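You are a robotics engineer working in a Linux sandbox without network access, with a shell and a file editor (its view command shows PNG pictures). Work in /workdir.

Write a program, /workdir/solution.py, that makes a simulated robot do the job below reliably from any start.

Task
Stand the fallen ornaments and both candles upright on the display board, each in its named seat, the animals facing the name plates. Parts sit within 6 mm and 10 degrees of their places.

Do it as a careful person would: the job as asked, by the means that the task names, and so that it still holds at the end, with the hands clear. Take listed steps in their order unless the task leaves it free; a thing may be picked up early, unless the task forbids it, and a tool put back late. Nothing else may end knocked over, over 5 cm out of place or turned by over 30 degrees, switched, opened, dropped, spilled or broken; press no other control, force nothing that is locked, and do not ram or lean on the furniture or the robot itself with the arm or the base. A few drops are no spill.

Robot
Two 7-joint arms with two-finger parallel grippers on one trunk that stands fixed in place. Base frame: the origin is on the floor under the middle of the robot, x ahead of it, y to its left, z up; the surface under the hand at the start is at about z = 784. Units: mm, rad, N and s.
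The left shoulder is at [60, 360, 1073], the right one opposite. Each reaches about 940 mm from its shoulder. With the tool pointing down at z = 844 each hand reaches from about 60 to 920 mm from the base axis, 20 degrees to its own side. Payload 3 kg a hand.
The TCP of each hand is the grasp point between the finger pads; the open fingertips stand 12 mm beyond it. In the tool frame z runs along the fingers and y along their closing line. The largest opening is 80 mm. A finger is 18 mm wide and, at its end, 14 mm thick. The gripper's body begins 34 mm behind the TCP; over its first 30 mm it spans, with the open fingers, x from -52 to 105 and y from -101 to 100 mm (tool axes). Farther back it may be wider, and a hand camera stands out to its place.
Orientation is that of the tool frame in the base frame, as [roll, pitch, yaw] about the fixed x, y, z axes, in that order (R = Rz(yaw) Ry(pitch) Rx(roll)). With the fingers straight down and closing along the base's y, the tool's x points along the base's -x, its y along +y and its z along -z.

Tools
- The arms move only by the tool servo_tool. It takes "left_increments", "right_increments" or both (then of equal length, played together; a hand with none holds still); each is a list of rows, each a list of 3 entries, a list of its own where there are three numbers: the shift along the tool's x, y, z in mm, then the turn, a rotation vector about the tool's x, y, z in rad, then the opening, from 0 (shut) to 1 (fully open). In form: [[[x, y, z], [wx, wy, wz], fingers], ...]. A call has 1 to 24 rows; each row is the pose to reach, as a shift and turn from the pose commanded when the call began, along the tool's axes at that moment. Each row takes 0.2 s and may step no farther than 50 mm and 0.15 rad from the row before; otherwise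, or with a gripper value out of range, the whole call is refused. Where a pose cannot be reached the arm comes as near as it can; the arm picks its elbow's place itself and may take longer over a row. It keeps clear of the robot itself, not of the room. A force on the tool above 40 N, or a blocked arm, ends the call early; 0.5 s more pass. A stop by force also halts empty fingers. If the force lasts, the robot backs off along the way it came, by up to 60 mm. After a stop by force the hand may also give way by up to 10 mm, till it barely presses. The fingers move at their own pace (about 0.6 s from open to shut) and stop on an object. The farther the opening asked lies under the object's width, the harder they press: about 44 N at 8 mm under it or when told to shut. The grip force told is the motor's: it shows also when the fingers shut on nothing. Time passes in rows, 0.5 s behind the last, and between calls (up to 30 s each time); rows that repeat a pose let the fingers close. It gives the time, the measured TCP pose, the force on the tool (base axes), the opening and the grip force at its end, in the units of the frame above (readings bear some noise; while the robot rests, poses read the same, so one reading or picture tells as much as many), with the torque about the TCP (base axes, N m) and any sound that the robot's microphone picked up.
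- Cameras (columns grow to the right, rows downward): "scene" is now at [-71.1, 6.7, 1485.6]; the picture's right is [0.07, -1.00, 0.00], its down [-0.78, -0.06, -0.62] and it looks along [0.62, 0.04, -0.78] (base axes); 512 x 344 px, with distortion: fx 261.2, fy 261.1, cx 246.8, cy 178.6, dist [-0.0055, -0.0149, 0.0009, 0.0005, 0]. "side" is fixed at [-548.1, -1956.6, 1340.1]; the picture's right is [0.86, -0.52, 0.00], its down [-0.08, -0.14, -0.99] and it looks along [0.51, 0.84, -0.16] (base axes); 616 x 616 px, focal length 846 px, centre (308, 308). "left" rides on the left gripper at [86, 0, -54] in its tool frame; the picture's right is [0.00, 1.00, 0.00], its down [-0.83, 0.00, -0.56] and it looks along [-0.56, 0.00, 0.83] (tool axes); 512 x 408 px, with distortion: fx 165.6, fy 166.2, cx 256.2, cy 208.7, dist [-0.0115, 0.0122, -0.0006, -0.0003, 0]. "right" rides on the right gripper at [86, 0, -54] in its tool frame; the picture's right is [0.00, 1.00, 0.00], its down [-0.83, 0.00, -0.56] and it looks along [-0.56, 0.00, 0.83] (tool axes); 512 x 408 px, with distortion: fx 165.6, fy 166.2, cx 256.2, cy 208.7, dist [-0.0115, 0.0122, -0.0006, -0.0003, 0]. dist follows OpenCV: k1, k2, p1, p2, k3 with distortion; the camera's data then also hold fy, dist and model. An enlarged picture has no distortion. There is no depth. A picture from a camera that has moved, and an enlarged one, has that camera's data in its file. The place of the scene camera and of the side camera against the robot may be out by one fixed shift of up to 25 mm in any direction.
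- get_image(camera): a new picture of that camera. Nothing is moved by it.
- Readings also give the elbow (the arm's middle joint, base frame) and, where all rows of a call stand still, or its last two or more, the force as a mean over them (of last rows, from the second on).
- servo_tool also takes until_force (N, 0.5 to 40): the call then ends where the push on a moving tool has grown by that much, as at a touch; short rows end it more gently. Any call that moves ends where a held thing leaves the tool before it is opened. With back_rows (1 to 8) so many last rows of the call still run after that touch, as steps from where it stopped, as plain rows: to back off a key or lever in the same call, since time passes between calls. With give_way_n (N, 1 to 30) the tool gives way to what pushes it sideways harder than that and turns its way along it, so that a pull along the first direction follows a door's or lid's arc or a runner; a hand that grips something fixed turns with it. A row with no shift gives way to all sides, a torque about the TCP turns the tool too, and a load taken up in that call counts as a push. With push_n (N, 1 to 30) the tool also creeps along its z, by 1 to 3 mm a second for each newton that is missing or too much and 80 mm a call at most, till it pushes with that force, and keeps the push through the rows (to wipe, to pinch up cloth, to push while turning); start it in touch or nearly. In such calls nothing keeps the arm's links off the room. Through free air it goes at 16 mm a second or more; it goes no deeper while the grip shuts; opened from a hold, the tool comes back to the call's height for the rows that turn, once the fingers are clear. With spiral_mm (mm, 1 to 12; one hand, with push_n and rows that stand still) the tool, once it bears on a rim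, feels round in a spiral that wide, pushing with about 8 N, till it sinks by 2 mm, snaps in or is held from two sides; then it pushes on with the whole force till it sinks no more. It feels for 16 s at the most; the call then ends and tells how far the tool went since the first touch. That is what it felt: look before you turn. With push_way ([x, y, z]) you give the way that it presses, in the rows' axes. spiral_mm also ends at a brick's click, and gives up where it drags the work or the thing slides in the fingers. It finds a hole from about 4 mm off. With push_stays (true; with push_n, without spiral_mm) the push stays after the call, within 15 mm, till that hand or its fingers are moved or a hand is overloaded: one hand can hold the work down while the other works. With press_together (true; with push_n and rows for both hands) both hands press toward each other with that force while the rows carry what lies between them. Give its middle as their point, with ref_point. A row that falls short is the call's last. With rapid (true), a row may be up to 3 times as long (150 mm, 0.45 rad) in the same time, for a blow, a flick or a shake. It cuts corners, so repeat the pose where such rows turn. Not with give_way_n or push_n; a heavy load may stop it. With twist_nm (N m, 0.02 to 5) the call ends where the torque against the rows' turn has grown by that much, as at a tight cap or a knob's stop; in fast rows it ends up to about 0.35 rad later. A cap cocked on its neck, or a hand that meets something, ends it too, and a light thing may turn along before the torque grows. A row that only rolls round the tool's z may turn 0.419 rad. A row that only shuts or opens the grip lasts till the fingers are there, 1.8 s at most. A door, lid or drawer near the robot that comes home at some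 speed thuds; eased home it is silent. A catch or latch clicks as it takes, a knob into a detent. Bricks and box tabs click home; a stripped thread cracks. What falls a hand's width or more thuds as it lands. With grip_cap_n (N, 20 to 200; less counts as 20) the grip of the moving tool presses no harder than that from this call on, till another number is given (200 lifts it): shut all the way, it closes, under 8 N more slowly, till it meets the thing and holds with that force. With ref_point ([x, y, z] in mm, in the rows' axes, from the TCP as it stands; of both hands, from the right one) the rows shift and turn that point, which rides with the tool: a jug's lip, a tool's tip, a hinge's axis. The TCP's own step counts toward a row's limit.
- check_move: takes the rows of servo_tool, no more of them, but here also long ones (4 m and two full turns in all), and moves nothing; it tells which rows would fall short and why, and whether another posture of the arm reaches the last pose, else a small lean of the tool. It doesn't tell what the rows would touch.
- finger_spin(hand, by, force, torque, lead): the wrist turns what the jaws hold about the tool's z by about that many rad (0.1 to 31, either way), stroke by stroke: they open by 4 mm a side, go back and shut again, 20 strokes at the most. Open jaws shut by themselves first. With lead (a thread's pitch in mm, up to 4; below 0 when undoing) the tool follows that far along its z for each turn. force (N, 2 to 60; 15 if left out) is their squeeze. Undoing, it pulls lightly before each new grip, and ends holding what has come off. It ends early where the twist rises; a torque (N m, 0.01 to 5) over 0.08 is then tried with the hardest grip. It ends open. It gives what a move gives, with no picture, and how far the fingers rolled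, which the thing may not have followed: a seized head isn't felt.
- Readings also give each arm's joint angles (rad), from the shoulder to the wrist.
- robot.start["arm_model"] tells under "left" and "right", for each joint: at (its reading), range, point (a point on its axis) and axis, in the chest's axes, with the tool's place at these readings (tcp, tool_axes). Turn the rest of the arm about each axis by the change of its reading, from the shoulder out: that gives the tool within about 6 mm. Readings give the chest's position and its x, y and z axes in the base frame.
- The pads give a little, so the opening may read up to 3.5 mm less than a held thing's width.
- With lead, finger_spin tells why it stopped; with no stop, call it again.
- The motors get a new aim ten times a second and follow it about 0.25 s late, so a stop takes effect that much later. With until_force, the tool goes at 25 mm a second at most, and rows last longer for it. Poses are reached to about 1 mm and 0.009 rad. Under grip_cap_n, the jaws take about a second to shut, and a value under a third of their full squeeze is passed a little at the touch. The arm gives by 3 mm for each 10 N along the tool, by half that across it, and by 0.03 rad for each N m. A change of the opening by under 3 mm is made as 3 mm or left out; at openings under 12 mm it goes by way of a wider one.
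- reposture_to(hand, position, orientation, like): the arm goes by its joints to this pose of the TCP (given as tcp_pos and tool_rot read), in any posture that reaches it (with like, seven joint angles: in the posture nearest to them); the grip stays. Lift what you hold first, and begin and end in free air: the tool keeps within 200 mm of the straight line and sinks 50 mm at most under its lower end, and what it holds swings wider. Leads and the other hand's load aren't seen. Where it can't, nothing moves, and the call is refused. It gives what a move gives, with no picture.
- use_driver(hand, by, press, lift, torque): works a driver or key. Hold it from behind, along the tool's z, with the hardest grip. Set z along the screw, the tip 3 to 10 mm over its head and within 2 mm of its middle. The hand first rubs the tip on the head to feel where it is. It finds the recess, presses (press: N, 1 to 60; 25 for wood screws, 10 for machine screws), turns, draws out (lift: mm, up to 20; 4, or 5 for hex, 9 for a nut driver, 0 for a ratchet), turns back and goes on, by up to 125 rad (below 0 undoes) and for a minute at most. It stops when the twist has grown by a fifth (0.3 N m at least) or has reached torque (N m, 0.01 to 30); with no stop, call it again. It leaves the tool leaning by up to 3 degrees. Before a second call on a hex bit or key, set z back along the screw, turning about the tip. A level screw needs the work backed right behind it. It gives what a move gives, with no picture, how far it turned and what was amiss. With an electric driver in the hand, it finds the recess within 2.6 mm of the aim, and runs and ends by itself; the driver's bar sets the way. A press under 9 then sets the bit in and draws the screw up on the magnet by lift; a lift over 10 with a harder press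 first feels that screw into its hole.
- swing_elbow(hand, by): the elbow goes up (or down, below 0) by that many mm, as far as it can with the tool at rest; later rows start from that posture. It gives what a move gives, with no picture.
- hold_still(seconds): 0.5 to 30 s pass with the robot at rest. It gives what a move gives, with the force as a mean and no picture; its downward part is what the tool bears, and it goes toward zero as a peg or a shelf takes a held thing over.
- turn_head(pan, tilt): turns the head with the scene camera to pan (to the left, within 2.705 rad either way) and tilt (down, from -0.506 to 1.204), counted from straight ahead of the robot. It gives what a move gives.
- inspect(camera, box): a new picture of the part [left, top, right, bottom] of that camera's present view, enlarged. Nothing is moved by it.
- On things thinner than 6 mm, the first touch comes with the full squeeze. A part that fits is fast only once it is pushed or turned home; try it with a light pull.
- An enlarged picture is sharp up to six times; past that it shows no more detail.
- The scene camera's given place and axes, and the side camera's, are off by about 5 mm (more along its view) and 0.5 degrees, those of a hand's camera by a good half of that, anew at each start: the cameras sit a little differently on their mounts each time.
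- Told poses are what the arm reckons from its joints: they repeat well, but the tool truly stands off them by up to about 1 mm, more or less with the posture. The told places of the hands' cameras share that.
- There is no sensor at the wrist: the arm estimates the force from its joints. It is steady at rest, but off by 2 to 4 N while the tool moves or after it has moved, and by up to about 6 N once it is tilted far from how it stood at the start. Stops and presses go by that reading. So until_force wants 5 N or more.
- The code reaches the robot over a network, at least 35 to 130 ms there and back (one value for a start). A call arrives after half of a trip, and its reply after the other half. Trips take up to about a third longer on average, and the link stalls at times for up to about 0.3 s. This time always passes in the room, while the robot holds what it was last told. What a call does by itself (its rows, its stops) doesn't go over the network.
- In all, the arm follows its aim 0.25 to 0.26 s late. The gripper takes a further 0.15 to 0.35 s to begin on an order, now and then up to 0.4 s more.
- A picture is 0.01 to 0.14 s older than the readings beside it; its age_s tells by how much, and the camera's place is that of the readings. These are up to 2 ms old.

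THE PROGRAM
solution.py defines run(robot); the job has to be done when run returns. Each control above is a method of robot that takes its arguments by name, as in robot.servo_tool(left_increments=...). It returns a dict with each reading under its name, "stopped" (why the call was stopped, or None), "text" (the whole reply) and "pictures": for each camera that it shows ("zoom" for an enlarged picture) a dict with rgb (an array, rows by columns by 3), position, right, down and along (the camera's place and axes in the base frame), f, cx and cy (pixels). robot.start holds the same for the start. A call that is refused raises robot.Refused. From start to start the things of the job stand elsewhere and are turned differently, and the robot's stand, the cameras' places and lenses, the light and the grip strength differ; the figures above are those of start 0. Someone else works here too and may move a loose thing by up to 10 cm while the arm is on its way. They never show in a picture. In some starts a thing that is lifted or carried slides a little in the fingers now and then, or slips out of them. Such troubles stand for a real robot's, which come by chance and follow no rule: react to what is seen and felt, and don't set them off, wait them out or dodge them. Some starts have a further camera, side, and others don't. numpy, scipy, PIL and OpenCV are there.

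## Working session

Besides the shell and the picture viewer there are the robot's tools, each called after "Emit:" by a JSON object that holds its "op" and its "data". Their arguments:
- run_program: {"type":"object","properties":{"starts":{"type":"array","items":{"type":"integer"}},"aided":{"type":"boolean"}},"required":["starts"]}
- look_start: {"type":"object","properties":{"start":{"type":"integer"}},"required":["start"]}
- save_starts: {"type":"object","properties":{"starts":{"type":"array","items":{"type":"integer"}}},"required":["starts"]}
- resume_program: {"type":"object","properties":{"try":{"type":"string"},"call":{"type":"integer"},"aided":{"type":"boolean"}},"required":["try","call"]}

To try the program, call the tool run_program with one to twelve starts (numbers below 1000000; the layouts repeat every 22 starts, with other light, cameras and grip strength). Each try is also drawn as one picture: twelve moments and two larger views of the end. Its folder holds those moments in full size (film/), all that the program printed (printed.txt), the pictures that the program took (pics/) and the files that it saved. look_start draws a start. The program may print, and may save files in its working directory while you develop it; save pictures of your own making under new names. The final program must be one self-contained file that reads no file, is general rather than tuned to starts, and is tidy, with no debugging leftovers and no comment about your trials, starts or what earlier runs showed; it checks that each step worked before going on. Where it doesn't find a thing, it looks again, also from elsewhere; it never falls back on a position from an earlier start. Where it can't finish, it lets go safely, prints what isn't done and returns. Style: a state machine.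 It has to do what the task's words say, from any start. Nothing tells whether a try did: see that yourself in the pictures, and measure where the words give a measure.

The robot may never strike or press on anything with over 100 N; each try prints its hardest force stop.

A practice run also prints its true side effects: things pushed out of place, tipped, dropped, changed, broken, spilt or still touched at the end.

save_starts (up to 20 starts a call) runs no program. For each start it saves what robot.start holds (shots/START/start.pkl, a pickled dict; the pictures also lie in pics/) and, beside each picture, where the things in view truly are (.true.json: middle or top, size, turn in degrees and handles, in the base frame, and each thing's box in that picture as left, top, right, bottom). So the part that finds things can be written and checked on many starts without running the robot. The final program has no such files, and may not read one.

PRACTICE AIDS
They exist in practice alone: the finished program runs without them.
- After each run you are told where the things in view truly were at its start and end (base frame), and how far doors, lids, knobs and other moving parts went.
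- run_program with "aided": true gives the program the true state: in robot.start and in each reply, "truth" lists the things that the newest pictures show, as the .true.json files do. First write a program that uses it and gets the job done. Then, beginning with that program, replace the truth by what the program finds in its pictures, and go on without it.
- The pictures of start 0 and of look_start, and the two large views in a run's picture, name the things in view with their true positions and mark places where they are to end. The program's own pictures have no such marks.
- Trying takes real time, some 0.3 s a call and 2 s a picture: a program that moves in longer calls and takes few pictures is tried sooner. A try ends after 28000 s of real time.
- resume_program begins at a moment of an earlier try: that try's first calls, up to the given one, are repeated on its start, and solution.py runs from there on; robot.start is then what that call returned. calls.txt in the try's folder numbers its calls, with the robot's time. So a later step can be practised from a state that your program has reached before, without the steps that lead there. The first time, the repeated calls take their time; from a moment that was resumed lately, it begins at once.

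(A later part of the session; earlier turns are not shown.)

View /workdir/viz/m.png

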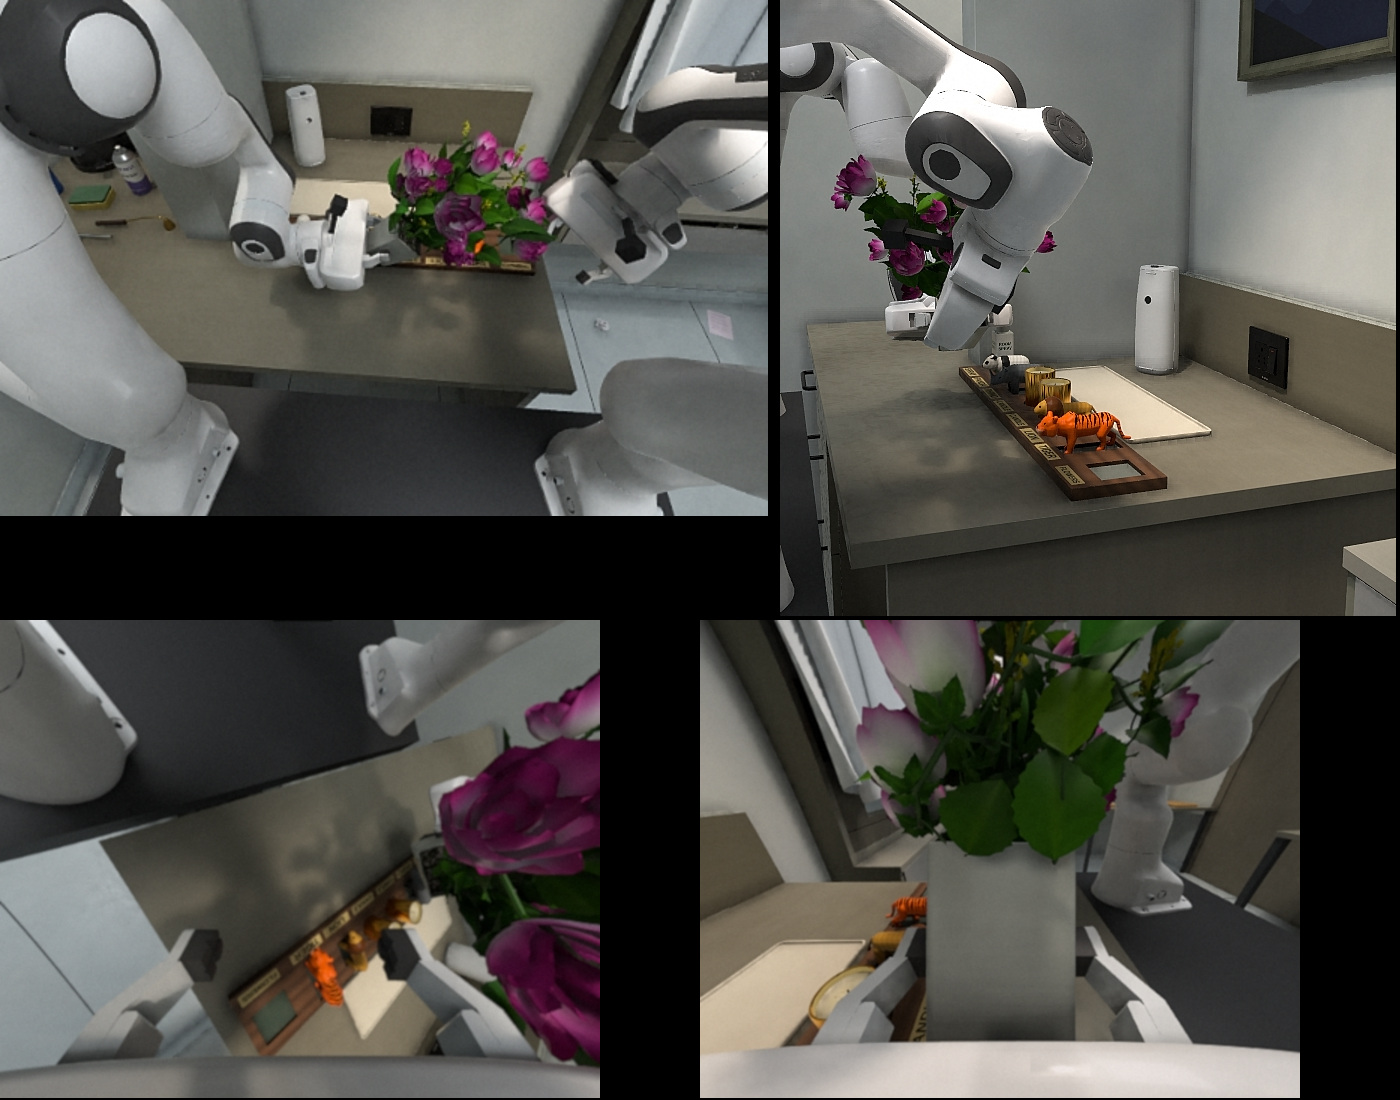

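```bash
cd /workdir && python3 - <<'EOF'
import re,glob
rows=[]
for f in sorted(glob.glob('runs/03[1-4]_start*/log.txt')):
    L=open(f).read().split('\n'); plan=None; g=None
    for i,l in enumerate(L):
        l=re.sub(r'\s+',' ',l)
        m=re.match(r' plan pot (\w+) (pass|lay|seat|stand|clear) .* at \[(.*?)\] lean (\d+)',l)
        if m: plan=(m.group(2),float(m.group(3).split()[-1]),int(m.group(4))); g=None
        if re.match(r' plan pot \w+ shift',l): plan=None
        m=re.match(r' grip ([\d.]+) ([\d.]+) ([\d.]+)',l)
        if m and plan and g is None: g=float(m.group(3))
        m=re.match(r' load pot .*moved \[(.*?)\]',l)
        if m and plan and g:
            v=[float(x) for x in m.group(1).split()]
            rows.append((plan[1],g,plan[0],plan[2],v[4],f.split('/')[1])); plan=None
for r in sorted(rows): print(r)
EOF
```

```text
(34.0, 26.3, 'pass', 120, -10.7, '034_start40')
(34.0, 31.9, 'pass', 120, -1.3, '033_start128')
(34.0, 40.5, 'pass', 90, 4.2, '031_start21')
(44.0, 36.5, 'pass', 100, -4.4, '031_start1')
(54.0, 25.2, 'pass', 110, 0.2, '033_start120')
(54.0, 32.3, 'pass', 120, -12.0, '032_start22')
(54.0, 33.2, 'pass', 110, -0.1, '031_start2')
(64.0, 21.0, 'pass', 120, -17.7, '032_start23')
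(64.0, 22.0, 'pass', 120, 1.0, '032_start29')
(64.0, 23.6, 'lay', 120, -0.6, '034_start42')
(64.0, 23.6, 'lay', 120, 2.5, '031_start13')
(64.0, 23.7, 'pass', 120, 0.9, '034_start42')
(64.0, 23.7, 'pass', 120, 2.2, '031_start13')
(64.0, 24.2, 'stand', 80, -6.4, '031_start13')
(64.0, 25.3, 'pass', 120, -0.2, '032_start31')
(64.0, 25.8, 'pass', 120, 1.8, '032_start28')
(64.0, 26.2, 'pass', 120, 1.0, '031_start5')
(64.0, 26.7, 'pass', 120, 0.7, '034_start40')
(64.0, 26.9, 'pass', 120, -0.7, '031_start6')
(64.0, 27.2, 'pass', 120, -0.0, '034_start38')
(64.0, 27.7, 'pass', 120, 1.7, '033_start113')
(64.0, 27.8, 'pass', 120, -0.2, '034_start113')
(64.0, 28.0, 'clear', 120, 4.1, '033_start113')
(64.0, 28.2, 'stand', 80, -3.4, '033_start113')
(64.0, 28.5, 'clear', 80, 0.2, '033_start113')
(64.0, 28.9, 'lay', 120, 3.4, '031_start20')
(64.0, 29.0, 'pass', 120, 1.5, '032_start33')
(64.0, 29.1, 'pass', 120, 0.5, '032_start26')
(64.0, 29.2, 'pass', 120, -0.3, '032_start33')
(64.0, 29.2, 'pass', 120, 2.2, '031_start20')
(64.0, 29.5, 'pass', 120, -1.5, '033_start119')
(64.0, 30.1, 'pass', 120, -0.2, '032_start25')
(64.0, 31.2, 'pass', 120, 0.2, '033_start117')
(64.0, 32.2, 'pass', 120, 0.9, '034_start36')
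(64.0, 32.3, 'pass', 120, 2.3, '031_start3')
(64.0, 32.9, 'pass', 120, 2.4, '033_start127')
(64.0, 33.3, 'pass', 120, 0.0, '031_start16')
(64.0, 33.5, 'pass', 120, -0.5, '034_start43')
(64.0, 33.7, 'pass', 120, -0.0, '033_start124')
(64.0, 33.7, 'pass', 120, 1.8, '034_start34')
(64.0, 34.3, 'lay', 120, 4.0, '034_start34')
(64.0, 35.0, 'stand', 80, -4.6, '032_start27')
(64.0, 35.2, 'pass', 120, -0.6, '032_start27')
(64.0, 35.3, 'clear', 80, 0.1, '032_start27')
(64.0, 36.8, 'pass', 120, 2.0, '033_start131')
(64.0, 37.6, 'lay', 120, 1.0, '033_start122')
(64.0, 37.9, 'pass', 120, 1.3, '033_start122')
(64.0, 38.8, 'pass', 120, 0.4, '034_start39')
(64.0, 39.0, 'pass', 120, -0.9, '031_start4')
(64.0, 39.0, 'pass', 120, 0.3, '032_start24')
(64.0, 39.1, 'pass', 120, 0.2, '033_start121')
(64.0, 39.2, 'pass', 120, 0.8, '032_start30')
(64.0, 40.3, 'pass', 120, 0.2, '032_start32')
(64.0, 41.0, 'pass', 120, 0.5, '033_start129')
(64.0, 41.5, 'lay', 120, -0.8, '034_start35')
(64.0, 42.3, 'pass', 120, -0.3, '031_start8')
(64.0, 42.3, 'pass', 120, 4.4, '034_start35')
(64.0, 42.7, 'pass', 120, 3.6, '031_start0')
(64.0, 43.7, 'lay', 120, 2.0, '031_start0')
(64.0, 44.1, 'pass', 120, 0.5, '034_start125')
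(64.0, 44.2, 'pass', 120, 0.0, '034_start41')
(64.0, 44.4, 'pass', 120, 0.6, '033_start125')
```

```bash
cd /workdir && cat src/54_finder.py; cat src/62_reach.py
```

```text
# -------------------------------------------------------- finding the things

LYING_PLAY = np.array([30, 30, 2.5, 0.1, 0.1, 0.5])
STANDING_PLAY = np.array([30, 30, 2.0, 0.004, 0.004, 0.5])
HELD_PLAY = np.array([4, 1.5, 4, 0.08, 0.15, 0.08])
SQUARED_PLAY = np.array([4, 1.5, 4, 0.004, 0.15, 0.004])
SNUG_PLAY = np.array([1.2, 1.2, 1.2, 0.004, 0.012, 0.004])
SEATED_PLAY = np.array([5, 5, 3, 0.06, 0.06, 0.15])
FLUSH_PLAY = np.array([5, 5, 0.3, 0.004, 0.004, 0.15])
GOOD, FAIR, SURE, DOUBTFUL = 0.7, 0.6, 0.5, 0.42
AMPLE_POINTS = 70
NEAR_SEARCH, WIDE_SEARCH = (6, 4, 3, 2, 1.5, 1.2), (12, 9, 6, 4, 3, 2, 1.5, 1.2)


def fit(shape, guess, views, play, screens=(), reaches=NEAR_SEARCH, pivot=None):
    """Moves a thing from the guess until its outline lies on the edges in the views.

    The play says how far it may be off along and about the axes of the pivot (mm, then rad), which
    is its centre unless given. Each view may be shifted a little too, the head's more than a hand's.
    """
    plays = np.concatenate([play] + [[0.5 if view.camera.hand else 2.5] * 3 for view in views])
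    pivot = pose(None, apply(guess, shape.centre)) if pivot is None else pivot
    axes, frame, change = pivot[:3, :3], guess, np.zeros(len(plays))
    for reach in reaches:
        rows, wanted = [np.diag(1 / plays)], [-change / plays]
        for number, view in enumerate(views):
            own = slice(6 + 3 * number, 9 + 3 * number)
            points, normals, mixes = visible_outline(shape, shifted(frame, change[own]), view, screens)
            if len(points) > 10:
                offsets, clearness = view.edges(points, normals, reach, mixes)
                weights = robust(offsets, clearness, reach, 40) / (0.1 + np.linalg.norm(points[0] - view.eye) / 700)
                row = np.zeros((len(points), len(plays)))
                row[:, :6], row[:, own] = sensitivity(shifted(pivot, axes @ change[:3] + change[own]), points, normals), normals
                rows.append(row * weights[:, None])
                wanted.append(offsets * weights)
        change += np.linalg.lstsq(np.vstack(rows), np.concatenate(wanted), rcond=None)[0]
        frame = pivot @ twist(change[:6]) @ inverse(pivot) @ guess
    return tool_pose(frame[:3, 3], frame[:3, 2], guess[:3, 1]) if shape.discs else frame


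def is_upright(frame):
    return frame[2, 2] > math.cos(12 * DEG)


def levelled(frame):
    """The nearest pose that stands exactly upright."""
    return tool_pose(frame[:3, 3], Z, frame[:3, 1])


def mean_agreement(shape, frame, views, screens):
    return np.mean([agreement(shape, frame, view, screens) for view in views])


def fit_resting(shape, guess, views, screens, reaches=NEAR_SEARCH):
    """Fits a thing that lies or stands. If it is about upright it stands level, unless the views clearly show a lean."""
    free = fit(shape, guess, views, LYING_PLAY, screens, reaches)
    if not is_upright(guess):
        return free
    level = fit(shape, levelled(guess), views, STANDING_PLAY, screens, reaches)
    leans = not shape.leafy and free[2, 2] < math.cos(5 * DEG) and (
        mean_agreement(shape, free, views, screens) > mean_agreement(shape, level, views, screens) + 0.08)
    return free if leans else level


def visible_outline(shape, frame, view, screens):
    if np.linalg.norm(apply(frame, shape.centre) - view.eye) < shape.radius + 5:
        return np.zeros((3, 0, 3))
    points, normals, kinds = shape.outline(frame, view.eye)
    if shape.leafy and is_upright(frame):
        kinds = np.where(apply(inverse(frame), points)[:, 2] < 4, "foot", kinds)
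    leaves = move_balls(frame, shape.foliage)
    seen = view.sees(points, [*screens, leaves]) & ~view.camera.cell.in_board(points)
    return points[seen], normals[seen], np.array([OUTWARD_MIXES.get(kind, (0, 0, 0)) for kind in kinds[seen]]).reshape(-1, 3)


def agreement(shape, frame, view, screens=()):
    """How well the picture bears out a pose, from 0 to 1: by edges on the outline and by colour within it."""
    points, normals, mixes = visible_outline(shape, frame, view, screens)
    if len(points) < 25:
        return 0.0
    slack = max(0.8, np.linalg.norm(points[0] - view.eye) / view.focal)
    offsets, clearness = view.edges(points, normals, 3 * slack, mixes)
    on_edges = np.mean(np.minimum(1, 1.5 * clearness) * np.exp(-0.5 * (offsets / slack) ** 2))
    score = (0.65 * on_edges + 0.35 * colour_match(shape, frame, view, screens, on_edges)) * min(1, len(points) / AMPLE_POINTS)
    return float(score / 2 if shows_other_end(shape, frame, view, screens) else score)


def shows_other_end(shape, frame, view, screens):
    """Whether a candle is the other way round: the wax fills its top, but gold rings the label on its bottom."""
    eye = apply(inverse(frame), view.eye)
    for z, _, facing in shape.discs:
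        if unit(eye - Z * z)[2] * facing > 0.45:
            inner, outer = (np.vstack([shape.ring((radius, 0, z, 0), ROUND, 24)[:, :3] for radius in radii])
                            for radii in ((6, 9, 12), (17.5, 19, 20.5)))
            zones = [apply(frame, points) for points in (inner, outer[outer[:, :2] @ eye[:2] > 0])]
            zones = [points[view.sees(points, screens)] for points in zones]
            if min(map(len, zones)) > 10:
                middle, edge = (np.median(view.sample(view.tones, points[None])[0] @ OUTWARD_MIXES["gold"]) for points in zones)
                return (middle - edge > 0.55) == (facing > 0)
    return False


def colour_match(shape, frame, view, screens, otherwise):
    """How well the shape's sign colour fills the parts that should have it, and keeps to them."""
    centre, cell_size = apply(frame, shape.centre), shape.radius / 25
    if shape.leafy:
        leaves = apply(frame, shape.foliage[:, :3])
        leaves = leaves[view.sees(leaves)]
        return min(1, 1.5 * view.sample(view.tint(shape.sign), leaves[None]).mean()) if len(leaves) > 12 else otherwise
    sight, distance = looking(view.eye, centre), np.linalg.norm(centre - view.eye)
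    drawing = sketch(shape, inverse(sight) @ frame, distance / cell_size, 35)
    plane = picture_plane(sight, distance, cell_size, 35)
    seen = view.sees(plane, screens) & ndimage.binary_dilation(drawing, iterations=6)
    own = np.isin(drawing, [number + 1 for number, (colour, _) in enumerate(shape.parts) if colour == shape.sign]) & seen
    if own.sum() < 30:
        return otherwise
    tint = view.sample(view.tint(shape.sign), plane)
    return math.sqrt(min(1, 1.6 * tint[own].mean())) * (tint[own].sum() + 1) / (tint[seen].sum() + 1)


def best_foliage(shape, frame, view):
    """The quarter turn of a square pot at which its foliage best explains the plant in the picture: (match, pose).

    The match is 1 where it covers the leaves and blossoms well, is filled by them and keeps out of the table.
    """
    def match(turned):
        own = (sketch(shape, inverse(sight) @ turned, distance / 8, 45) == len(shape.parts) + 1) & seen
        sunk = TABLE_HEIGHT - (move_balls(turned, shape.foliage) @ (0, 0, 1, -1)).min()
        return 3 * plant[own].sum() ** 2 / ((plant.sum() + 1) * (own.sum() + 1)) - max(0, sunk - 45) / 160

    centre = apply(frame, Z * shape.sign_centre[2])
    sight, distance = looking(view.eye, centre), np.linalg.norm(centre - view.eye)
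    plane = picture_plane(sight, distance, 8, 45)
    seen = view.sees(plane)
    plant = view.sample(view.tint("leaf") + view.tint("blossom"), plane) * seen
    turns = [frame @ pose(turn(Z, yaw)) for yaw in (0, 90, 180, 270)]
    matches = np.array([match(turned) for turned in turns])
    best = (matches + (0.18, 0, 0, 0)).argmax()
    return float(np.clip(matches[best], 0, 1)), turns[best]


def picture_plane(sight, distance, cell_size, half):
    """A square grid of points across a sight line."""
    steps = np.arange(-half, half + 1) * cell_size
    plane = np.dstack([*np.meshgrid(steps, steps), np.full((len(steps),) * 2, distance)])
    return apply(sight, plane.reshape(-1, 3)).reshape(plane.shape)


def spots(view, shape):
    """Sight lines to the places where the picture has the shape's sign colour, the strongest first."""
    size = 0.3 * view.focal * (150 if shape.leafy else shape.least_width) / view.distance
    chance = cv2.GaussianBlur(cv2.resize(view.tint(shape.sign), None, fx=0.25, fy=0.25, interpolation=cv2.INTER_AREA), (0, 0), size / 4)
    peaks = np.argwhere((chance == ndimage.maximum_filter(chance, int(size) + 3)) & (chance > 0.15))
    peaks = peaks[np.argsort(-chance[tuple(peaks.T)])]
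    rays = np.column_stack([(peaks[:, ::-1] * 4 + 1.5 - view.middle) / view.focal, np.ones(len(peaks))])
    return unit(rays) @ view.frame[:3, :3].T


def slopes_doubled(image, full):
    """Edge directions with doubled angles, so that their sense does not count; edges of 'full' strength give 1."""
    across, down = (cv2.Sobel(image, cv2.CV_32F, *way).reshape(image.shape[:2] + (-1,)) / 8 for way in ((1, 0), (0, 1)))
    doubled = np.dstack([(across ** 2 - down ** 2).sum(2), (2 * across * down).sum(2)])
    return doubled / (np.linalg.norm(doubled, axis=2, keepdims=True) + full ** 2)


def sketch(shape, local, scale, half):
    """Draws the thing as seen along z: for each pixel, the number of the part that shows (0 for none)."""
    corners = shape.silhouettes(local, 16)[0]
    pieces = [(one[:, 2].mean(), number + 1, one) for number, one in enumerate(corners)]
    pieces += [(0, len(corners) + 2, rim) for rim in shape.disc_rims(local, np.zeros(3))]
    circle = np.array([(math.cos(angle), math.sin(angle), 0) for angle in np.arange(10) * math.pi / 5])
    pieces += [(ball[2], len(corners) + 1, ball[:3] + circle * ball[3]) for ball in move_balls(local, shape.foliage)]
    drawing = np.zeros((2 * half + 1,) * 2, np.uint8)
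    for _, number, one in sorted(pieces, key=lambda piece: -piece[0]):
        pixels = one[:, :2] / np.maximum(one[:, 2:], 5) * scale + half
        cv2.fillConvexPoly(drawing, (pixels * 8).astype(np.int32), number, shift=3)
    return drawing


def slid(frame, anchor, eye, ray, normal):
    """The pose slid across the plane with this normal until its point 'anchor' lies on the sight line."""
    point = apply(frame, anchor)
    return shifted(frame, eye + ray * ((point - eye) @ normal) / (ray @ normal) - point)


def best_matches(view, shape, frames, anchor, normal, screens, count):
    """Slides each pose to where its sketch matches the picture, and returns those that match best.

    The poses start with their anchors on one sight line.
    """
    leafy = shape.leafy
    cell_size, slack = (4.0, 20) if leafy else (2.0, 13)
    half = int((np.linalg.norm(shape.balls[:, :3] - anchor, axis=1) + shape.balls[:, 3]).max() / cell_size) + 5
    middle = apply(np.array(frames), anchor).mean(0)
    sight, distance = looking(view.eye, middle), np.linalg.norm(middle - view.eye)
    plane = picture_plane(sight, distance, cell_size, half + slack)
    seen = view.sees(plane, screens).astype(np.float32)
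    blur = max(0.5, 0.4 * cell_size * view.focal / distance)
    colours = [colour for colour, _ in shape.parts] + [shape.sign] + ["pale"] * bool(shape.discs)
    tints = {colour: view.sample(cv2.GaussianBlur(view.tint(colour), (0, 0), blur), plane) for colour in set(colours)}
    gains = {colour: (tint - 0.35) * seen * (1 if colour == shape.sign else 0.4) for colour, tint in tints.items()}
    tones = view.sample(cv2.GaussianBlur(view.tones, (0, 0), blur), plane) * np.float32((1, 2.5, 2))
    slopes = slopes_doubled(tones, 0.06) * seen[..., None]
    numbers = {colour: np.array([False] + [one == colour for one in colours], np.float32) for colour in gains}
    found = []
    for frame in frames:
        drawing = sketch(shape, inverse(sight) @ frame, distance / cell_size, half)
        body = ((drawing > 0) & (drawing != len(shape.parts) + 1)).astype(np.float32)
        contour = slopes_doubled(cv2.GaussianBlur(body, (0, 0), 0.9), 0.15)
        scores = cv2.matchTemplate(slopes, contour, cv2.TM_CCORR) * (6 if leafy else 1)
        for colour, gain in gains.items():
            scores += cv2.matchTemplate(gain, numbers[colour][drawing], cv2.TM_CCORR)
        row, column = np.unravel_index(scores.argmax(), scores.shape)
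        found.append((scores.max(), slid(frame, anchor, view.eye, plane[row + half, column + half] - view.eye, normal)))
    chosen = []
    for _, frame in sorted(found, key=lambda one: -one[0]):
        if len(chosen) < count and all(departs(frame, other, 8, 14, shape.centre) for other in chosen):
            chosen.append(frame)
    return chosen


def resting_guesses(view, shape, rests, place, ground, screens):
    """The ways for the thing to lie about this place that match the picture best."""
    frames = [slid(shape.resting(turn(Z, yaw) @ rest, Z * ground), shape.sign_centre, view.eye, place - view.eye, Z)
              for rest in rests
              for yaw in range(0, 360 // (shape.folds if abs(rest[2, 2]) > 0.99 and not shape.leafy else 1), 10)]
    return best_matches(view, shape, frames, shape.sign_centre, Z, screens, 6)


def fit_held(shape, believed, pads, views, screens, squared):
    """The pose of a held thing in two views, from the side and along the fingers. A far slide needs better proof.

    A squared thing lies flat on both pads, so that it can only slide along them.
    """
    def tried(guess, reaches=NEAR_SEARCH, play=SQUARED_PLAY if squared else HELD_PLAY, bonus=0.0):
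        frame = fit(shape, guess, views, play, screens, reaches, pads)
        score = np.average([agreement(shape, frame, view, screens) for view in views], weights=weights)
        return score + bonus - np.dot(difference(believed, frame, gripped), (0.003, 0.0015)), frame

    def slipped(across, along, swing):
        return pads @ pose(turn(Y, swing), (across, 0, along)) @ inverse(pads) @ believed

    def best():
        return max(found, key=lambda one: one[0])

    gripped = apply(inverse(believed), pads[:3, 3])
    shown = np.array([len(visible_outline(shape, believed, view, screens)[0]) for view in views])
    weights = np.clip(shown / AMPLE_POINTS, 0.2, 1) ** 2 * (1 if shape.leafy else 2, 1)
    found = [(0.33, believed), tried(believed), tried(believed, WIDE_SEARCH)]
    if squared:
        found.append(tried(believed, NEAR_SEARCH[2:], SNUG_PLAY, 0.08))
    if best()[0] < GOOD and abs(unit(views[0].eye - pads[:3, 3]) @ pads[:3, 1]) > 0.3:
        frames = [slipped(0, 0, swing) for swing in range(-40, 41, 8)]
        found += [tried(guess) for guess in best_matches(views[0], shape, frames, gripped, pads[:3, 1], screens, 3)]
    for enough, slips in ((GOOD if shape.leafy else DOUBTFUL, ((0, 8, -8), (0, 6, -6), (0, 9, -9))),
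                          (SURE if shape.leafy else DOUBTFUL, ((0, 16, -16), (0, 12), (0, 18, -18, 32, -32)))):
        if best()[0] < enough:
            found += [tried(slipped(*slip), (8, *NEAR_SEARCH)) for slip in itertools.product(*slips)]
            found.append(tried(best()[1]))
    return best()[1]


# ------------------------------------------------------------------ reaching

class Reach:
    """A hand's way to a goal: through free air to the entry, and straight on from there.

    The planners add what it is for: the thing's place at the goal, the grasp on it and its purpose,
    the seat, or the other hand's reach to take the thing over.
    """

    def __init__(self, hand, way, joints, cost, number):
        self.hand, self.entry, self.goal = hand, way[0], way[-1]
        self.joints, self.cost, self.number = joints, cost, number
        self.place = self.grasp = self.purpose = self.seat = self.takes = None

    def enter(self):
        self.hand.travel(self.joints[0], self.entry)


def crowding(gaps, least, ample):
    """What it costs to pass this close to something; under the least gap it cannot be done."""
    return np.where(gaps < least, np.inf, 2 * (np.maximum(0, ample - gaps) / (ample - least)) ** 2)


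def reaches(hand, ways, costs, obstacles, limit=192, load=NOTHING):
    """Yields those of the ways (n, k, 4, 4) that the arm can follow, roughly the cheapest first."""
    order, waiting = np.argsort(costs)[:min(limit, np.isfinite(costs).sum())], []
    while len(order):
        batch, order = order[:24], order[24:]
        joints, effort = hand.arm.postures(ways[batch, -1])
        tools, links = hand.arm.outline(joints.reshape(-1, 7))
        effort += crowding(np.minimum(obstacles.ball_gap(links), hand.arm.load_gap(tools, links, load)), 10, 45).reshape(effort.shape)
        effort += costs[batch, None] + 0.06 * np.abs(joints - hand.joints).sum(2)
        effort += 3 * (np.abs(joints[:, :, None] - hand.shunned).max(3) < 0.4).sum(2)
        for number, postures, efforts in zip(batch, joints, effort):
            waiting += [(efforts[k], number, postures[k]) for k in np.argsort(efforts)[:min(3, np.isfinite(efforts).sum())]]
        waiting.sort(key=lambda one: one[0])
        while waiting and (not len(order) or waiting[0][0] < costs[order[0]] + 1):
            cost, number, posture = waiting.pop(0)
            path = hand.arm.follow(posture, ways[number])
            if path is None:
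                continue
            tools, links = hand.arm.outline(path)
            own = ball_gaps(move_balls(tools, np.vstack([Gripper.at(OPENING).points, WRIST_BALLS])), hand.arm.column)
            if min(obstacles.ball_gap(links).min(), hand.arm.load_gap(tools, links, load).min()) > 8 and own.min() > 20:
                waiting = [one for one in waiting if one[1] != number]
                yield Reach(hand, ways[number], path, cost, number)


def viewpoints(hand, target, attitudes, distances):
    """Tool poses from which the hand's camera looks at the target; an attitude is (yaw, lean)."""
    mount = hand.cell.cameras[hand.name].mount
    tools = [hanging((0, 0, 0), yaw, lean) for yaw, lean in attitudes]
    return np.array([shifted(tool, target - apply(tool @ mount, Z * distance)) for distance in distances for tool in tools])


def plan_view(hand, points, distance, obstacles, screens, toll, leans):
    """A reach for a clear view of the points. The toll gives the costs of the ways (n, 3) from them to the eye."""
    target = points.mean(0)
    tools = viewpoints(hand, target, itertools.product(range(0, 360, 20), leans), (distance, distance + 60, distance + 130))
    eyes = apply(tools, hand.cell.cameras[hand.name].mount[:3, 3])
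    costs = crowding(obstacles.hand_gap(tools, hand.width), 20, 45) + np.linalg.norm(eyes - target, axis=1) / 120
    costs += toll(unit(eyes - target)) + [6 * screens.hide(eye, points).mean() for eye in eyes]
    return next(reaches(hand, tools[:, None], costs, obstacles), None)


def plan_look(hand, points, distance, earlier=(), subject=None):
    """A reach for a view from above, and from another side than the earlier eyes had."""
    def toll(ways):
        apart = np.arccos(np.clip(ways @ unit(np.reshape(earlier, (-1, 3)) - points.mean(0)).T, -1, 1)) / DEG
        return np.maximum(0, 0.7 - ways[:, 2]) * 4 + np.maximum(0, 50 - apart).sum(1) / 12

    cell = hand.cell
    leaves = [move_balls(subject.pose, subject.shape.foliage)] if subject else []
    screens = Obstacles([(np.eye(4), *ROBOT_STAND)], [hand.arm.column, *cell.screens(subject), *leaves])
    return plan_view(hand, points, distance, cell.obstacles(hand, parked=True), screens, toll, (0, 20, -20, 40))


def plan_watch(holder, goal):
    """A reach for the other hand to watch from the side while the holder sets its load down and draws back."""
    cell, shape, tools = holder.cell, holder.load.shape, np.array([shifted(goal, Z * 16), goal, backed(goal, 35), backed(goal, 70)])
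    path, room = holder.arm.follow(holder.joints, tools), cell.obstacles(holder.other)
    if path is None:
        return None
    solids = [holder.solid(joints, holder.grasp.opening) for joints in path]
    swaying = holder.arm.outline(path)[1].reshape(-1, 4) + (0, 0, 0, 18)
    obstacles = Obstacles(room.boxes.boxes + [box for boxes, _ in solids for box in boxes],
                          [room.balls, swaying] + [one for _, balls in solids for one in balls[1:]])
    frame = tools[0] @ inverse(holder.grasp.tool)
    screens = Obstacles(solids[0][0], holder.solid(path[0], gripper=False)[1] + cell.screens() + [move_balls(frame, shape.foliage)])
    return plan_view(holder.other, shape.landmarks(frame), 200, obstacles, screens,
                     lambda ways: 5 * (1 - np.abs(ways @ goal[:3, 1])), (0, 15, 30, 42))
```

```bash
cd /workdir && for r in 033_start120 032_start31 031_start21; do n=$(grep -n "passed its limit" runs/$r/log.txt | head -1 | cut -d: -f1); sed -n "$((n-14)),$((n+4))p" runs/$r/log.txt | tr -s ' ' | cut -c1-210; echo; done; sed -n 262,277p runs/033_start120/calls.txt
```

```text
 grip off [ 0.5 -0.1 0.1 0.3 0.1 -0.1] force [2.1, -0.6, 0.4]
 grip 35.0 36.1 25.1 [0.9, -0.6, 4.1]
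lift spray call 252 view 81 t 433 real 796
route spray call 253 view 81 t 434 real 799
 plan spray left place cost 1.0 [ 530. 355. 868. -180. -40. 90.] None
place spray call 253 view 81 t 434 real 799
 watch (np.float64(11.2), array([ 161., -277., 104.])) 0.4s
 load spray [82, 83] [0.79 0.81] moved [ 1.5 0.5 0.1 -0. 0.9 0.1] err[ 0.6 -0.2 -0.7] tilt 1/1 yaw -0/0.0 w 35.0 0.8s
 load spray [84, 85] [0.83 0.83] moved [ 0.1 -0. -0.3 -0. 0.4 0. ] err[ 1.1 -0.2 -0.6] tilt 0/0 yaw -0/0.0 w 35.0 0.8s
 stop 268 servo_tool left stopped in row 7 (left hand): the force on the tool changed by as much [529.8 352.8 867. ] [ 0.6 -0.2 1.1]
 stop 269 servo_tool left stopped in row 3 (left hand): the force on the tool changed by as much [529.4 352.7 867. ] [ 2.2 -1.7 1.3]
 lower 0.6 [-0.3 -0.1 -1. -0.1 -0.1 -0. ] [2.2, -1.7, 1.3]
 load spray [86, 87] [0.58 0.69] moved [-1. 0.3 0.6 0.1 0.4 0. ] err[ 1.2 -1. -1.1] tilt 0/1 yaw -0/0.0 w 35.0 0.7s
 sits True [ 0.2 -0.8 -0.5 0.3 0. -0. ] err[ 1.2 -1. -1.1] tilt 0/1 yaw -0/0.0
 stop 272 servo_tool left stopped in row 1 (left hand): the force on the tool passed its limit a [529.5 352.6 867.4] [ 2.4 -0.1 0.4]
verify spray call 276 view 90 t 460 real 848
 locate spray [88, 89] [0.83 0.94] moved [1.5 0.75] err[ 1.5 -1.1 -0.1] tilt 0/0 yaw -1/0.0
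 sits True [ 0.4 -2.1 0.2 -0. 0. -0.7] err[ 1.4 -1. -0.5] tilt 0/0 yaw -1/0.0
survey spray call 276 view 90 t 460 real 854

 grip off [-0.8 -0.4 -0.1 -0.1 -0. -0.2] force [2.1, 0.1, 2.0]
 grip 34.6 36.1 24.9 [1.7, 0.0, 1.6]
lift spray call 319 view 99 t 549 real 771
route spray call 320 view 99 t 551 real 774
 plan spray left place cost 1.0 [ 530. 355. 867. -180. -40. 90.] None
place spray call 320 view 99 t 551 real 774
 watch (np.float64(11.2), array([ 161., -277., 105.])) 0.2s
 load spray [100, 101] [0.78 0.81] moved [1.4 0.1 0.1 0.1 0.6 0. ] err[ 0.5 -0.5 -0.5] tilt 1/0 yaw 0/0.0 w 34.6 0.6s
 load spray [102, 103] [0.83 0.84] moved [-0.1 0.2 0.3 0.1 0.2 0.1] err[ 0.6 -0.6 -0.2] tilt 0/0 yaw -0/0.0 w 34.6 0.5s
 stop 337 servo_tool left stopped in row 8 (left hand): the force on the tool changed by as much [529.7 352.9 866.9] [0.1 0.3 0.9]
 stop 338 servo_tool left stopped in row 3 (left hand): the force on the tool changed by as much [529.6 352.6 866.9] [-0.1 0.4 0.7]
 lower 0.4 [-0.5 0.4 -0.9 -0.1 -0.1 0.1] [-0.1, 0.4, 0.7]
 load spray [104, 105] [0.57 0.76] moved [-0.8 -0.2 0.1 0.1 0.6 0.1] err[ 0.7 -1.1 -0.9] tilt 0/1 yaw -0/0.0 w 34.6 0.5s
 sits True [ 0.1 -1. -0.2 0.5 0.1 -0.2] err[ 0.7 -1.1 -0.9] tilt 0/1 yaw -0/0.0
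 stop 341 servo_tool left stopped in row 1 (left hand): the force on the tool passed its limit a [529.6 352.8 867.1] [ 0. -0.1 0.9]
verify spray call 345 view 108 t 581 real 823
 locate spray [106, 107] [0.84 0.97] moved [1.69 0.56] err[ 1. -1.2 0.3] tilt 0/0 yaw -0/0.0
 sits True [ 0.3 -2.5 0.3 -0. 0.1 -0.4] err[ 0.9 -1.1 -0.4] tilt 0/0 yaw -0/0.0
survey spray call 345 view 108 t 581 real 825

 grip 34.8 36.1 40.8 [0.1, -0.9, 2.4]
lift spray call 354 view 106 t 560 real 743
route spray call 355 view 106 t 562 real 745
 plan spray left place cost 1.0 [529. 355. 867. 180. -40. 90.] None
place spray call 355 view 106 t 562 real 745
 watch (np.float64(11.2), array([ 162., -277., 104.])) 0.3s
 load spray [107, 108] [0.78 0.7 ] moved [ 0.9 0. -0. 0. -0.3 -0.3] err[ 0.7 -0.5 0.2] tilt 0/0 yaw 0/0.0 w 34.8 0.6s
 load spray [109, 110] [0.82 0.83] moved [-0.4 -0.2 0.3 -0. 1.6 -0. ] err[-0.3 -0. -0.8] tilt 2/1 yaw -0/0.0 w 34.8 0.5s
 load spray [111, 112] [0.81 0.81] moved [-0.1 -0.3 -0.5 -0.1 0.2 -0.1] err[ 0. 0.5 -0.8] tilt 1/1 yaw 0/0.0 w 34.8 0.5s
 stop 376 servo_tool left stopped in row 8 (left hand): the force on the tool changed by as much [530. 355.1 867.4] [-1.1 -0.8 1. ]
 stop 377 servo_tool left stopped in row 3 (left hand): the force on the tool changed by as much [529.9 354.9 867.4] [ 0.4 -0.4 1.2]
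 lower 0.6 [ 0.1 -0. -0.6 0. 0.1 0.3] [0.4, -0.4, 1.2]
 load spray [113, 114] [0.57 0.77] moved [-0.8 0.3 0.9 -0. 0.3 -0.1] err[-0.3 -0.3 -1.2] tilt 0/1 yaw -0/0.0 w 34.8 0.4s
 sits True [ 0.1 0.1 -0.6 0.4 0.2 -0.2] err[-0.3 -0.3 -1.2] tilt 0/1 yaw -0/0.0
 stop 380 servo_tool left stopped in row 1 (left hand): the force on the tool passed its limit a [530. 355.4 868. ] [-0.4 -1.3 2.7]
verify spray call 383 view 117 t 589 real 789
 locate spray [115, 116] [0.82 0.93] moved [1.46 0.71] err[0.8 0.2 0.2] tilt 0/0 yaw -1/0.0
 sits True [ 0.3 -0.7 0.3 -0. -0. -0.7] err[ 0.7 0.3 -0.3] tilt 0/0 yaw -1/0.0
survey spray call 383 view 117 t 589 real 792

262 446.4 s inspect
263 446.5 s inspect
264 449.1 s servo_tool
265 449.1 s inspect
266 449.2 s inspect
267 450.7 s servo_tool
268 452.7 s servo_tool
269 453.8 s servo_tool
270 453.9 s inspect
271 453.9 s inspect
272 455.7 s servo_tool
273 456.6 s servo_tool
274 460.0 s servo_tool
275 460.0 s inspect
276 460.1 s inspect
277 463.6 s reposture_to
```

```bash
cd /workdir && cat dev/offline.py dev/fake.py | head -90; cat dev/playlib.py | head -70
```

```text
import pickle,sys,time,json,glob
sys.path.insert(0,'/workdir/tools')
from grid import grid
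np.set_printoptions(precision=2,suppress=True,linewidth=200)
class OffCam:
    def __init__(s,name): s.cell=None; s.name=name; s.error=np.eye(4); s.cast=np.zeros(3); s.anchor=None; s.hand=name in HANDS
def old_views(run,cams):
    out=[]
    for p in pickle.load(open(f'/workdir/runs/{run}/shots.pkl','rb')):
        if p['cam'] not in cams: continue
        boxes=[]
        for h,T,w in (('left',p['TL'],p['wl']),('right',p['TR'],p['wr'])): boxes+=(Gripper.at(w).in_view if h==p['cam'] else Gripper.at(w).boxes).moved(T)
        v=View(cams[p['cam']],p,boxes,np.vstack([move_balls(T,WRIST_BALLS) for T in (p['TL'],p['TR'])])); v.tag=p['tag']; v.rgb=p['rgb']; out.append(v)
    return out
def draw(v,pts,size=320,zoom=True,cols=None):
    uv=v.pixels(pts)
    if not len(uv): return np.zeros((size,size,3),np.uint8)
    c=(uv.min(0)+uv.max(0))/2; k=size/(np.ptp(uv,axis=0).max()*1.3)
    if not zoom: c=v.size/2; k=size/v.size.max()
    M=np.array([[k,0,size/2-k*c[0]],[0,k,size/2-k*c[1]]])
    im=cv2.warpAffine(v.rgb[:,:,::-1].copy(),M,(size,size),flags=cv2.INTER_CUBIC); im=cv2.convertScaleAbs(im,alpha=110/max(im.mean(),50))
    for i,u in enumerate(uv@M[:,:2].T+M[:,2]): cv2.circle(im,tuple((u*8).astype(int)),5,(255,0,255) if cols is None or cols[i] else (0,255,0),-1,cv2.LINE_AA,3)
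    return im
def six(T): return np.r_[T[:3,3],Rotation.from_matrix(T[:3,:3]).as_euler('xyz',degrees=True)]
def load_rec(run,final=True):
    d=pickle.load(open(sorted(glob.glob(f'/workdir/runs/{run}*/rec.pkl'),key=len)[0],'rb')); cams={n:OffCam(n) for n in('left','right','scene')}
    for r in d['views']:
        r['things']=[('pot' if n=='flo'+'wers' else n,p) for n,p in r['things']]; r['tag']=r['tag'].replace('flo'+'wers','pot')
        if 'fitted' in r and r['fitted'][0]=='flo'+'wers': r['fitted']=('pot',r['fitted'][1])
    for n,c in cams.items(): c.error=d['errors'][n]; c.cast=d['casts'][n]
    d['cams']=cams; cc=Cell.__new__(Cell); cc.board=cc.room=d['board']
    for c in cams.values(): c.cell=cc
    def view(i):
        r=d['views'][i]; p=dict(r['picture']); p['rgb']=cv2.imdecode(p['jpg'],1)
        v=View(cams[r['cam']],p,[b for n,h in r['hands'].items() for b in (Gripper.at(h[1]).in_view if n==r['cam'] else Gripper.at(h[1]).boxes).moved(h[0])],r['balls']); v.rgb=p['rgb']; v.tag=r['tag']; v.rec=r; v.number=i; v.told=r.get('anchor',np.eye(4))@v.told; return v
    d['view']=view; d['tags']=[(r['cam'],r['tag']) for r in d['views']]
    d['of']=lambda tag,hand: [view(i) for i,(c,t) in enumerate(d['tags']) if t==tag and (c!='scene')==hand]
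    return d
def known(d,i,name=None,k=0):
    r=d['views'][i]; P=[p for n,p in r['things'] if n==name]; return P[k]
def screens_of(d,i,name,k=0):
    r=d['views'][i]; skip=[j for j,(n,p) in enumerate(r['things']) if n==name][k]
    return [move_balls(p,SHAPES[n].balls) for j,(n,p) in enumerate(r['things']) if j!=skip and p is not None]
def show(v,shape,frame,size=280,screens=()):
    p=shape.outline(frame,v.eye)[0]; return draw(v,p,size,cols=v.sees(p,screens))
def true_of(d,name):
    out={}
    for r in d['views']:
        for t in r['truth'] or ():
            if name in t['name'] and 'small' not in t['name'] and 'snuffer' not in t['name']: out[tuple(np.round(np.array(t['centre'])/30))]=t
    return list(out.values())
def cell_at(d,i,n=0):
    c=Cell(FakeRobot(n)); r=d['views'][i]; c.board=c.room=d['board']; c.freshener=r['freshener']
    for t,(_,p),s in zip(c.things,r['things'],r['seats']): t.pose=p; t.seat=None if s is None else SEATS[s]
    for h in c.hands.values(): c.robot.set(h.name,h.arm.outline(h.home[None])[0][0],h.home)
    c.readings.update(c.robot.r); return c
import pickle,sys
class FakeRefused(Exception): pass
class FakeRobot:
    Refused=FakeRefused
    def __init__(s,n):
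        s.start=pickle.load(open(f'/workdir/shots/{n}/start.pkl','rb'))
        import json; s.start['truth']=json.load(open(f'/workdir/shots/{n}/pics/000_scene.true.json'))['things']
        s.r={k:v for k,v in s.start.items() if k not in('pictures','truth','arm_model')}; s.r['stopped']=None
        ch=pose(np.array(s.start['chest axes']).T,s.start['chest position']); s.arm={h:Arm(s.start['arm_model'][h],ch) for h in HANDS}; s.trace=[]
    def T(s,h): return pose(Rotation.from_euler('xyz',s.r[h+'_tool_rot']).as_matrix(),s.r[h+'_tcp_pos'])
    def set(s,h,T,q):
        s.r[h+'_tcp_pos']=T[:3,3].tolist(); s.r[h+'_tool_rot']=Rotation.from_matrix(T[:3,:3]).as_euler('xyz').tolist(); s.r[h+'_joint angles']=list(q)
    def reposture_to(s,hand,position,orientation,like):
        s.r['time_s']+=1+np.abs(np.array(like)-s.r[hand+'_joint angles']).max()/.6; s.trace.append((hand,np.round(position)))
        s.set(hand,pose(Rotation.from_euler('xyz',orientation).as_matrix(),position),like); return dict(s.r)
    def servo_tool(s,left_increments=None,right_increments=None,**kw):
        for h,rows in (('left',left_increments),('right',right_increments)):
            if rows:
                T=s.T(h)@twist(np.r_[rows[-1][0],rows[-1][1]]); q=s.arm[h].follow(np.array(s.r[h+'_joint angles']),T[None]); s.r['time_s']+=.5+.2*len(rows)
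                if q is not None: s.set(h,T,q[0])
                s.r[h+'_width']=80*rows[-1][2]
        return dict(s.r)
    def get_image(s,**k): return dict(s.r)
    inspect=get_image
BASE=None
FRESH={0: [295.0, 262.0], 1: [358.0, 244.0], 2: [332.0, 271.0], 3: [325.0, 271.0], 4: [303.0, 298.0], 5: [366.0, 312.0], 6: [324.0, 255.0], 7: [350.0, 326.0], 8: [371.0, 313.0], 9: [309.0, 250.0], 10: [327.0, 318.0], 11: [311.0, 321.0], 12: [354.0, 245.0], 13: [375.0, 291.0], 14: [339.0, 314.0], 15: [359.0, 255.0], 16: [347.0, 238.0], 17: [309.0, 303.0], 18: [313.0, 235.0], 19: [320.0, 315.0], 20: [370.0, 256.0], 21: [354.0, 322.0]}
def layout(n):
    global BASE
    if BASE is None:
        d=load_rec('016_start13'); BASE=d['views'][-1]['things'],json.load(open('/workdir/shots/13/pics/000_scene.true.json'))['things']
    c=Cell(FakeRobot(n)); T={}
    for f in glob.glob(f'/workdir/shots/{n}/pics/*.true.json'):
        for t in json.load(open(f))['things']: T[t['name'],t.get('tilt',0)<10]=t
    by=T['display board',True]['centre'][1]; c.board=c.room=pose(None,(518,by,801))
    for t,(name,p) in zip(c.things,BASE[0]):
        key={'spray':'room spray bottle','candle':'gold candle','pot':'artificial flower pot'}.get(name,'toy '+name); up=p[2,2]>.7
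        a=[x for x in BASE[1] if x['name']==key and (x['tilt']<10)==up][0]; b=T[key,up]
        t.pose=pose(turn(Z,b['yaw']-a['yaw']),b['centre'])@pose(None,-np.array(a['centre']))@p
    F=T.get(('air freshener',True)); c.freshener=c.board@pose(None,(*(np.array(FRESH[n])+(4,3)),-17))
    for h in c.hands.values(): c.robot.set(h.name,h.arm.outline(h.home[None])[0][0],h.home)
    c.readings.update(c.robot.r); return c,F is not None
def say(r):
    return f"{r.hand.name[0]} {r.purpose}{'(rough)'*r.grasp.rough} c{r.cost:.1f} at{apply(r.grasp.tool,(0,0,12)).round()} dir{r.grasp.tool[:3,2].round(1)} lean{r.grasp.lean:.0f}/{math.degrees(math.acos(min(1,-r.goal[2,2]))):.0f} w{r.grasp.width:.0f}"
def onward(c,r,t):
    if r.purpose not in('lay','clear'): return plan_onward(r.hand,t,r.grasp,r.purpose,r.place)
    h=r.hand; keep=t.pose; c.robot.set(h.name,r.goal,r.joints[-1]); c.readings.update(c.robot.r); h.load,h.grasp=t,r.grasp; t.pose=None
    o=plan_onward(h,t,r.grasp,r.purpose,r.place)
    h.load=h.grasp=None; t.pose=keep; c.robot.set(h.name,h.arm.outline(h.home[None])[0][0],h.home); c.readings.update(c.robot.r); return o
def play(n,c=None,steps=20):
    if c is None: c,F=layout(n); print('start',n,'freshener',F)
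    j=Job(c.robot); j.cell=c
    for k in range(steps):
        t0=time.time()
        for t,p in j.agenda():
            r=plan_pick(c,t,p)
            if r: break
            print('   --',t.name,p)
        else: break
        o=onward(c,r,t); s=say(r); t.picks[r.purpose]+=1
        if r.purpose=='shift': s+=f' {(o.place-t.pose)[:3,3]}'
        if r.purpose=='pass':
            g=o.takes.grasp; s+=f" -> at{apply(g.tool,(0,0,12)).round()} dir{g.tool[:3,2].round(1)} gap{passing_gap(r.grasp,g,inverse(r.grasp.tool)@g.tool):.0f} pc{partners(t.shape,r.grasp)[0][0]:.1f} c{o.cost:.1f}"; o=plan_seating(r.hand.other,t,g)
        print('  ',t.name,' '.join(s.split()),f'on{o.cost:.1f} {time.time()-t0:.1f}s'); t.made_way=t.seat is not None; t.pose,t.seat=o.place,o.seat
    print('undone',[t.name for t in c.things if not t.seat])
```

```bash
cd /workdir && cat > /tmp/e20.py <<'EOF'
d=load_rec('034_start40'); c=cell_at(d,164,18); t=c.things[-1]; print(six(t.pose), t.centre, c.freshener[:3,3])
grasps,frames,ways,costs=pick_options(c,t,False)
for k in np.argsort(costs)[:14]:
    g=grasps[k]; print(round(costs[k],1),apply(g.tool,(0,0,12)).round(),round(g.lean),six(ways[k,-1]).round(),[round(h.arm.postures(ways[k:k+1,-1])[1].min(),1) for h in c.hands.values()], round(purpose_cost(t.shape,g,'pass'),1))
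for p in (WAYS_TO_SEAT,LAY,SHIFT):
    r=plan_pick(c,t,p); print(p,r and say(r))
EOF
cat dev/playlib.py /tmp/e20.py > /tmp/e20b.py; tools/run.sh /tmp/e20b.py
```

```text
[ 612.11 -226.47  811.77    8.3    83.67   -6.03] [ 651.4  -236.54  816.22] [828.19 253.31 784.28]
3.1 [-7.  0. 46.] 100 [ 652. -237.  835.  179.   16.  165.] [np.float64(1.6), np.float64(0.1)] 2.7
3.8 [-9.  0. 40.] 120 [ 643. -235.  834. -179.  -36.  -15.] [np.float64(0.3), np.float64(0.6)] 2.7
4.0 [-11.   0.  46.] 100 [ 652. -237.  839.  179.   16.  165.] [np.float64(1.4), np.float64(0.1)] 2.7
4.6 [-7.  0. 36.] 100 [ 643. -235.  834.  179.   16.  165.] [np.float64(0.6), np.float64(0.1)] 2.7
5.2 [-12.   0.  38.] 120 [ 641. -234.  837. -179.  -36.  -15.] [np.float64(0.3), np.float64(0.6)] 2.7
5.4 [-11.   0.  36.] 100 [ 642. -234.  838.  179.   16.  165.] [np.float64(0.6), np.float64(0.1)] 2.7
5.9 [-10.   0.  34.] 90 [ 642. -235.  838.  179.    6.  166.] [np.float64(inf), np.float64(0.1)] 2.7
8.5 [-14.   0.  45.] 100 [ 651. -237.  842.  179.   16.  165.] [np.float64(1.3), np.float64(0.1)] 2.7
8.5 [-15.   0.  47.] 120 [ 649. -236.  841. -179.  -36.  -15.] [np.float64(0.3), np.float64(0.5)] 2.7
8.8 [-14.   0.  56.] 110 [ 659. -239.  843.  179.   26.  165.] [np.float64(0.3), np.float64(0.2)] 2.7
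9.8 [-15.   0.  37.] 120 [ 639. -234.  840. -179.  -36.  -15.] [np.float64(0.3), np.float64(0.6)] 2.7
9.8 [-14.   0.  35.] 100 [ 641. -234.  841.  179.   16.  165.] [np.float64(0.5), np.float64(0.1)] 2.7
9.9 [-14.   0.  34.] 90 [ 642. -235.  841.  179.    6.  166.] [np.float64(inf), np.float64(0.1)] 2.7
inf [-14.   0.  36.] 110 [ 640. -234.  841.  179.   26.  165.] [np.float64(0.3), np.float64(0.3)] 2.7
('seat', 'stand', 'pass') l pass c13.1 at[-9.  0. 40.] dir[0.9 0.  0.5] lean120/36 w63
('lay',) r lay c17.9 at[-7.  0. 46.] dir[1.  0.  0.2] lean100/16 w66
('shift',) r shift c4.3 at[-7.  0. 46.] dir[1.  0.  0.2] lean100/16 w66
```

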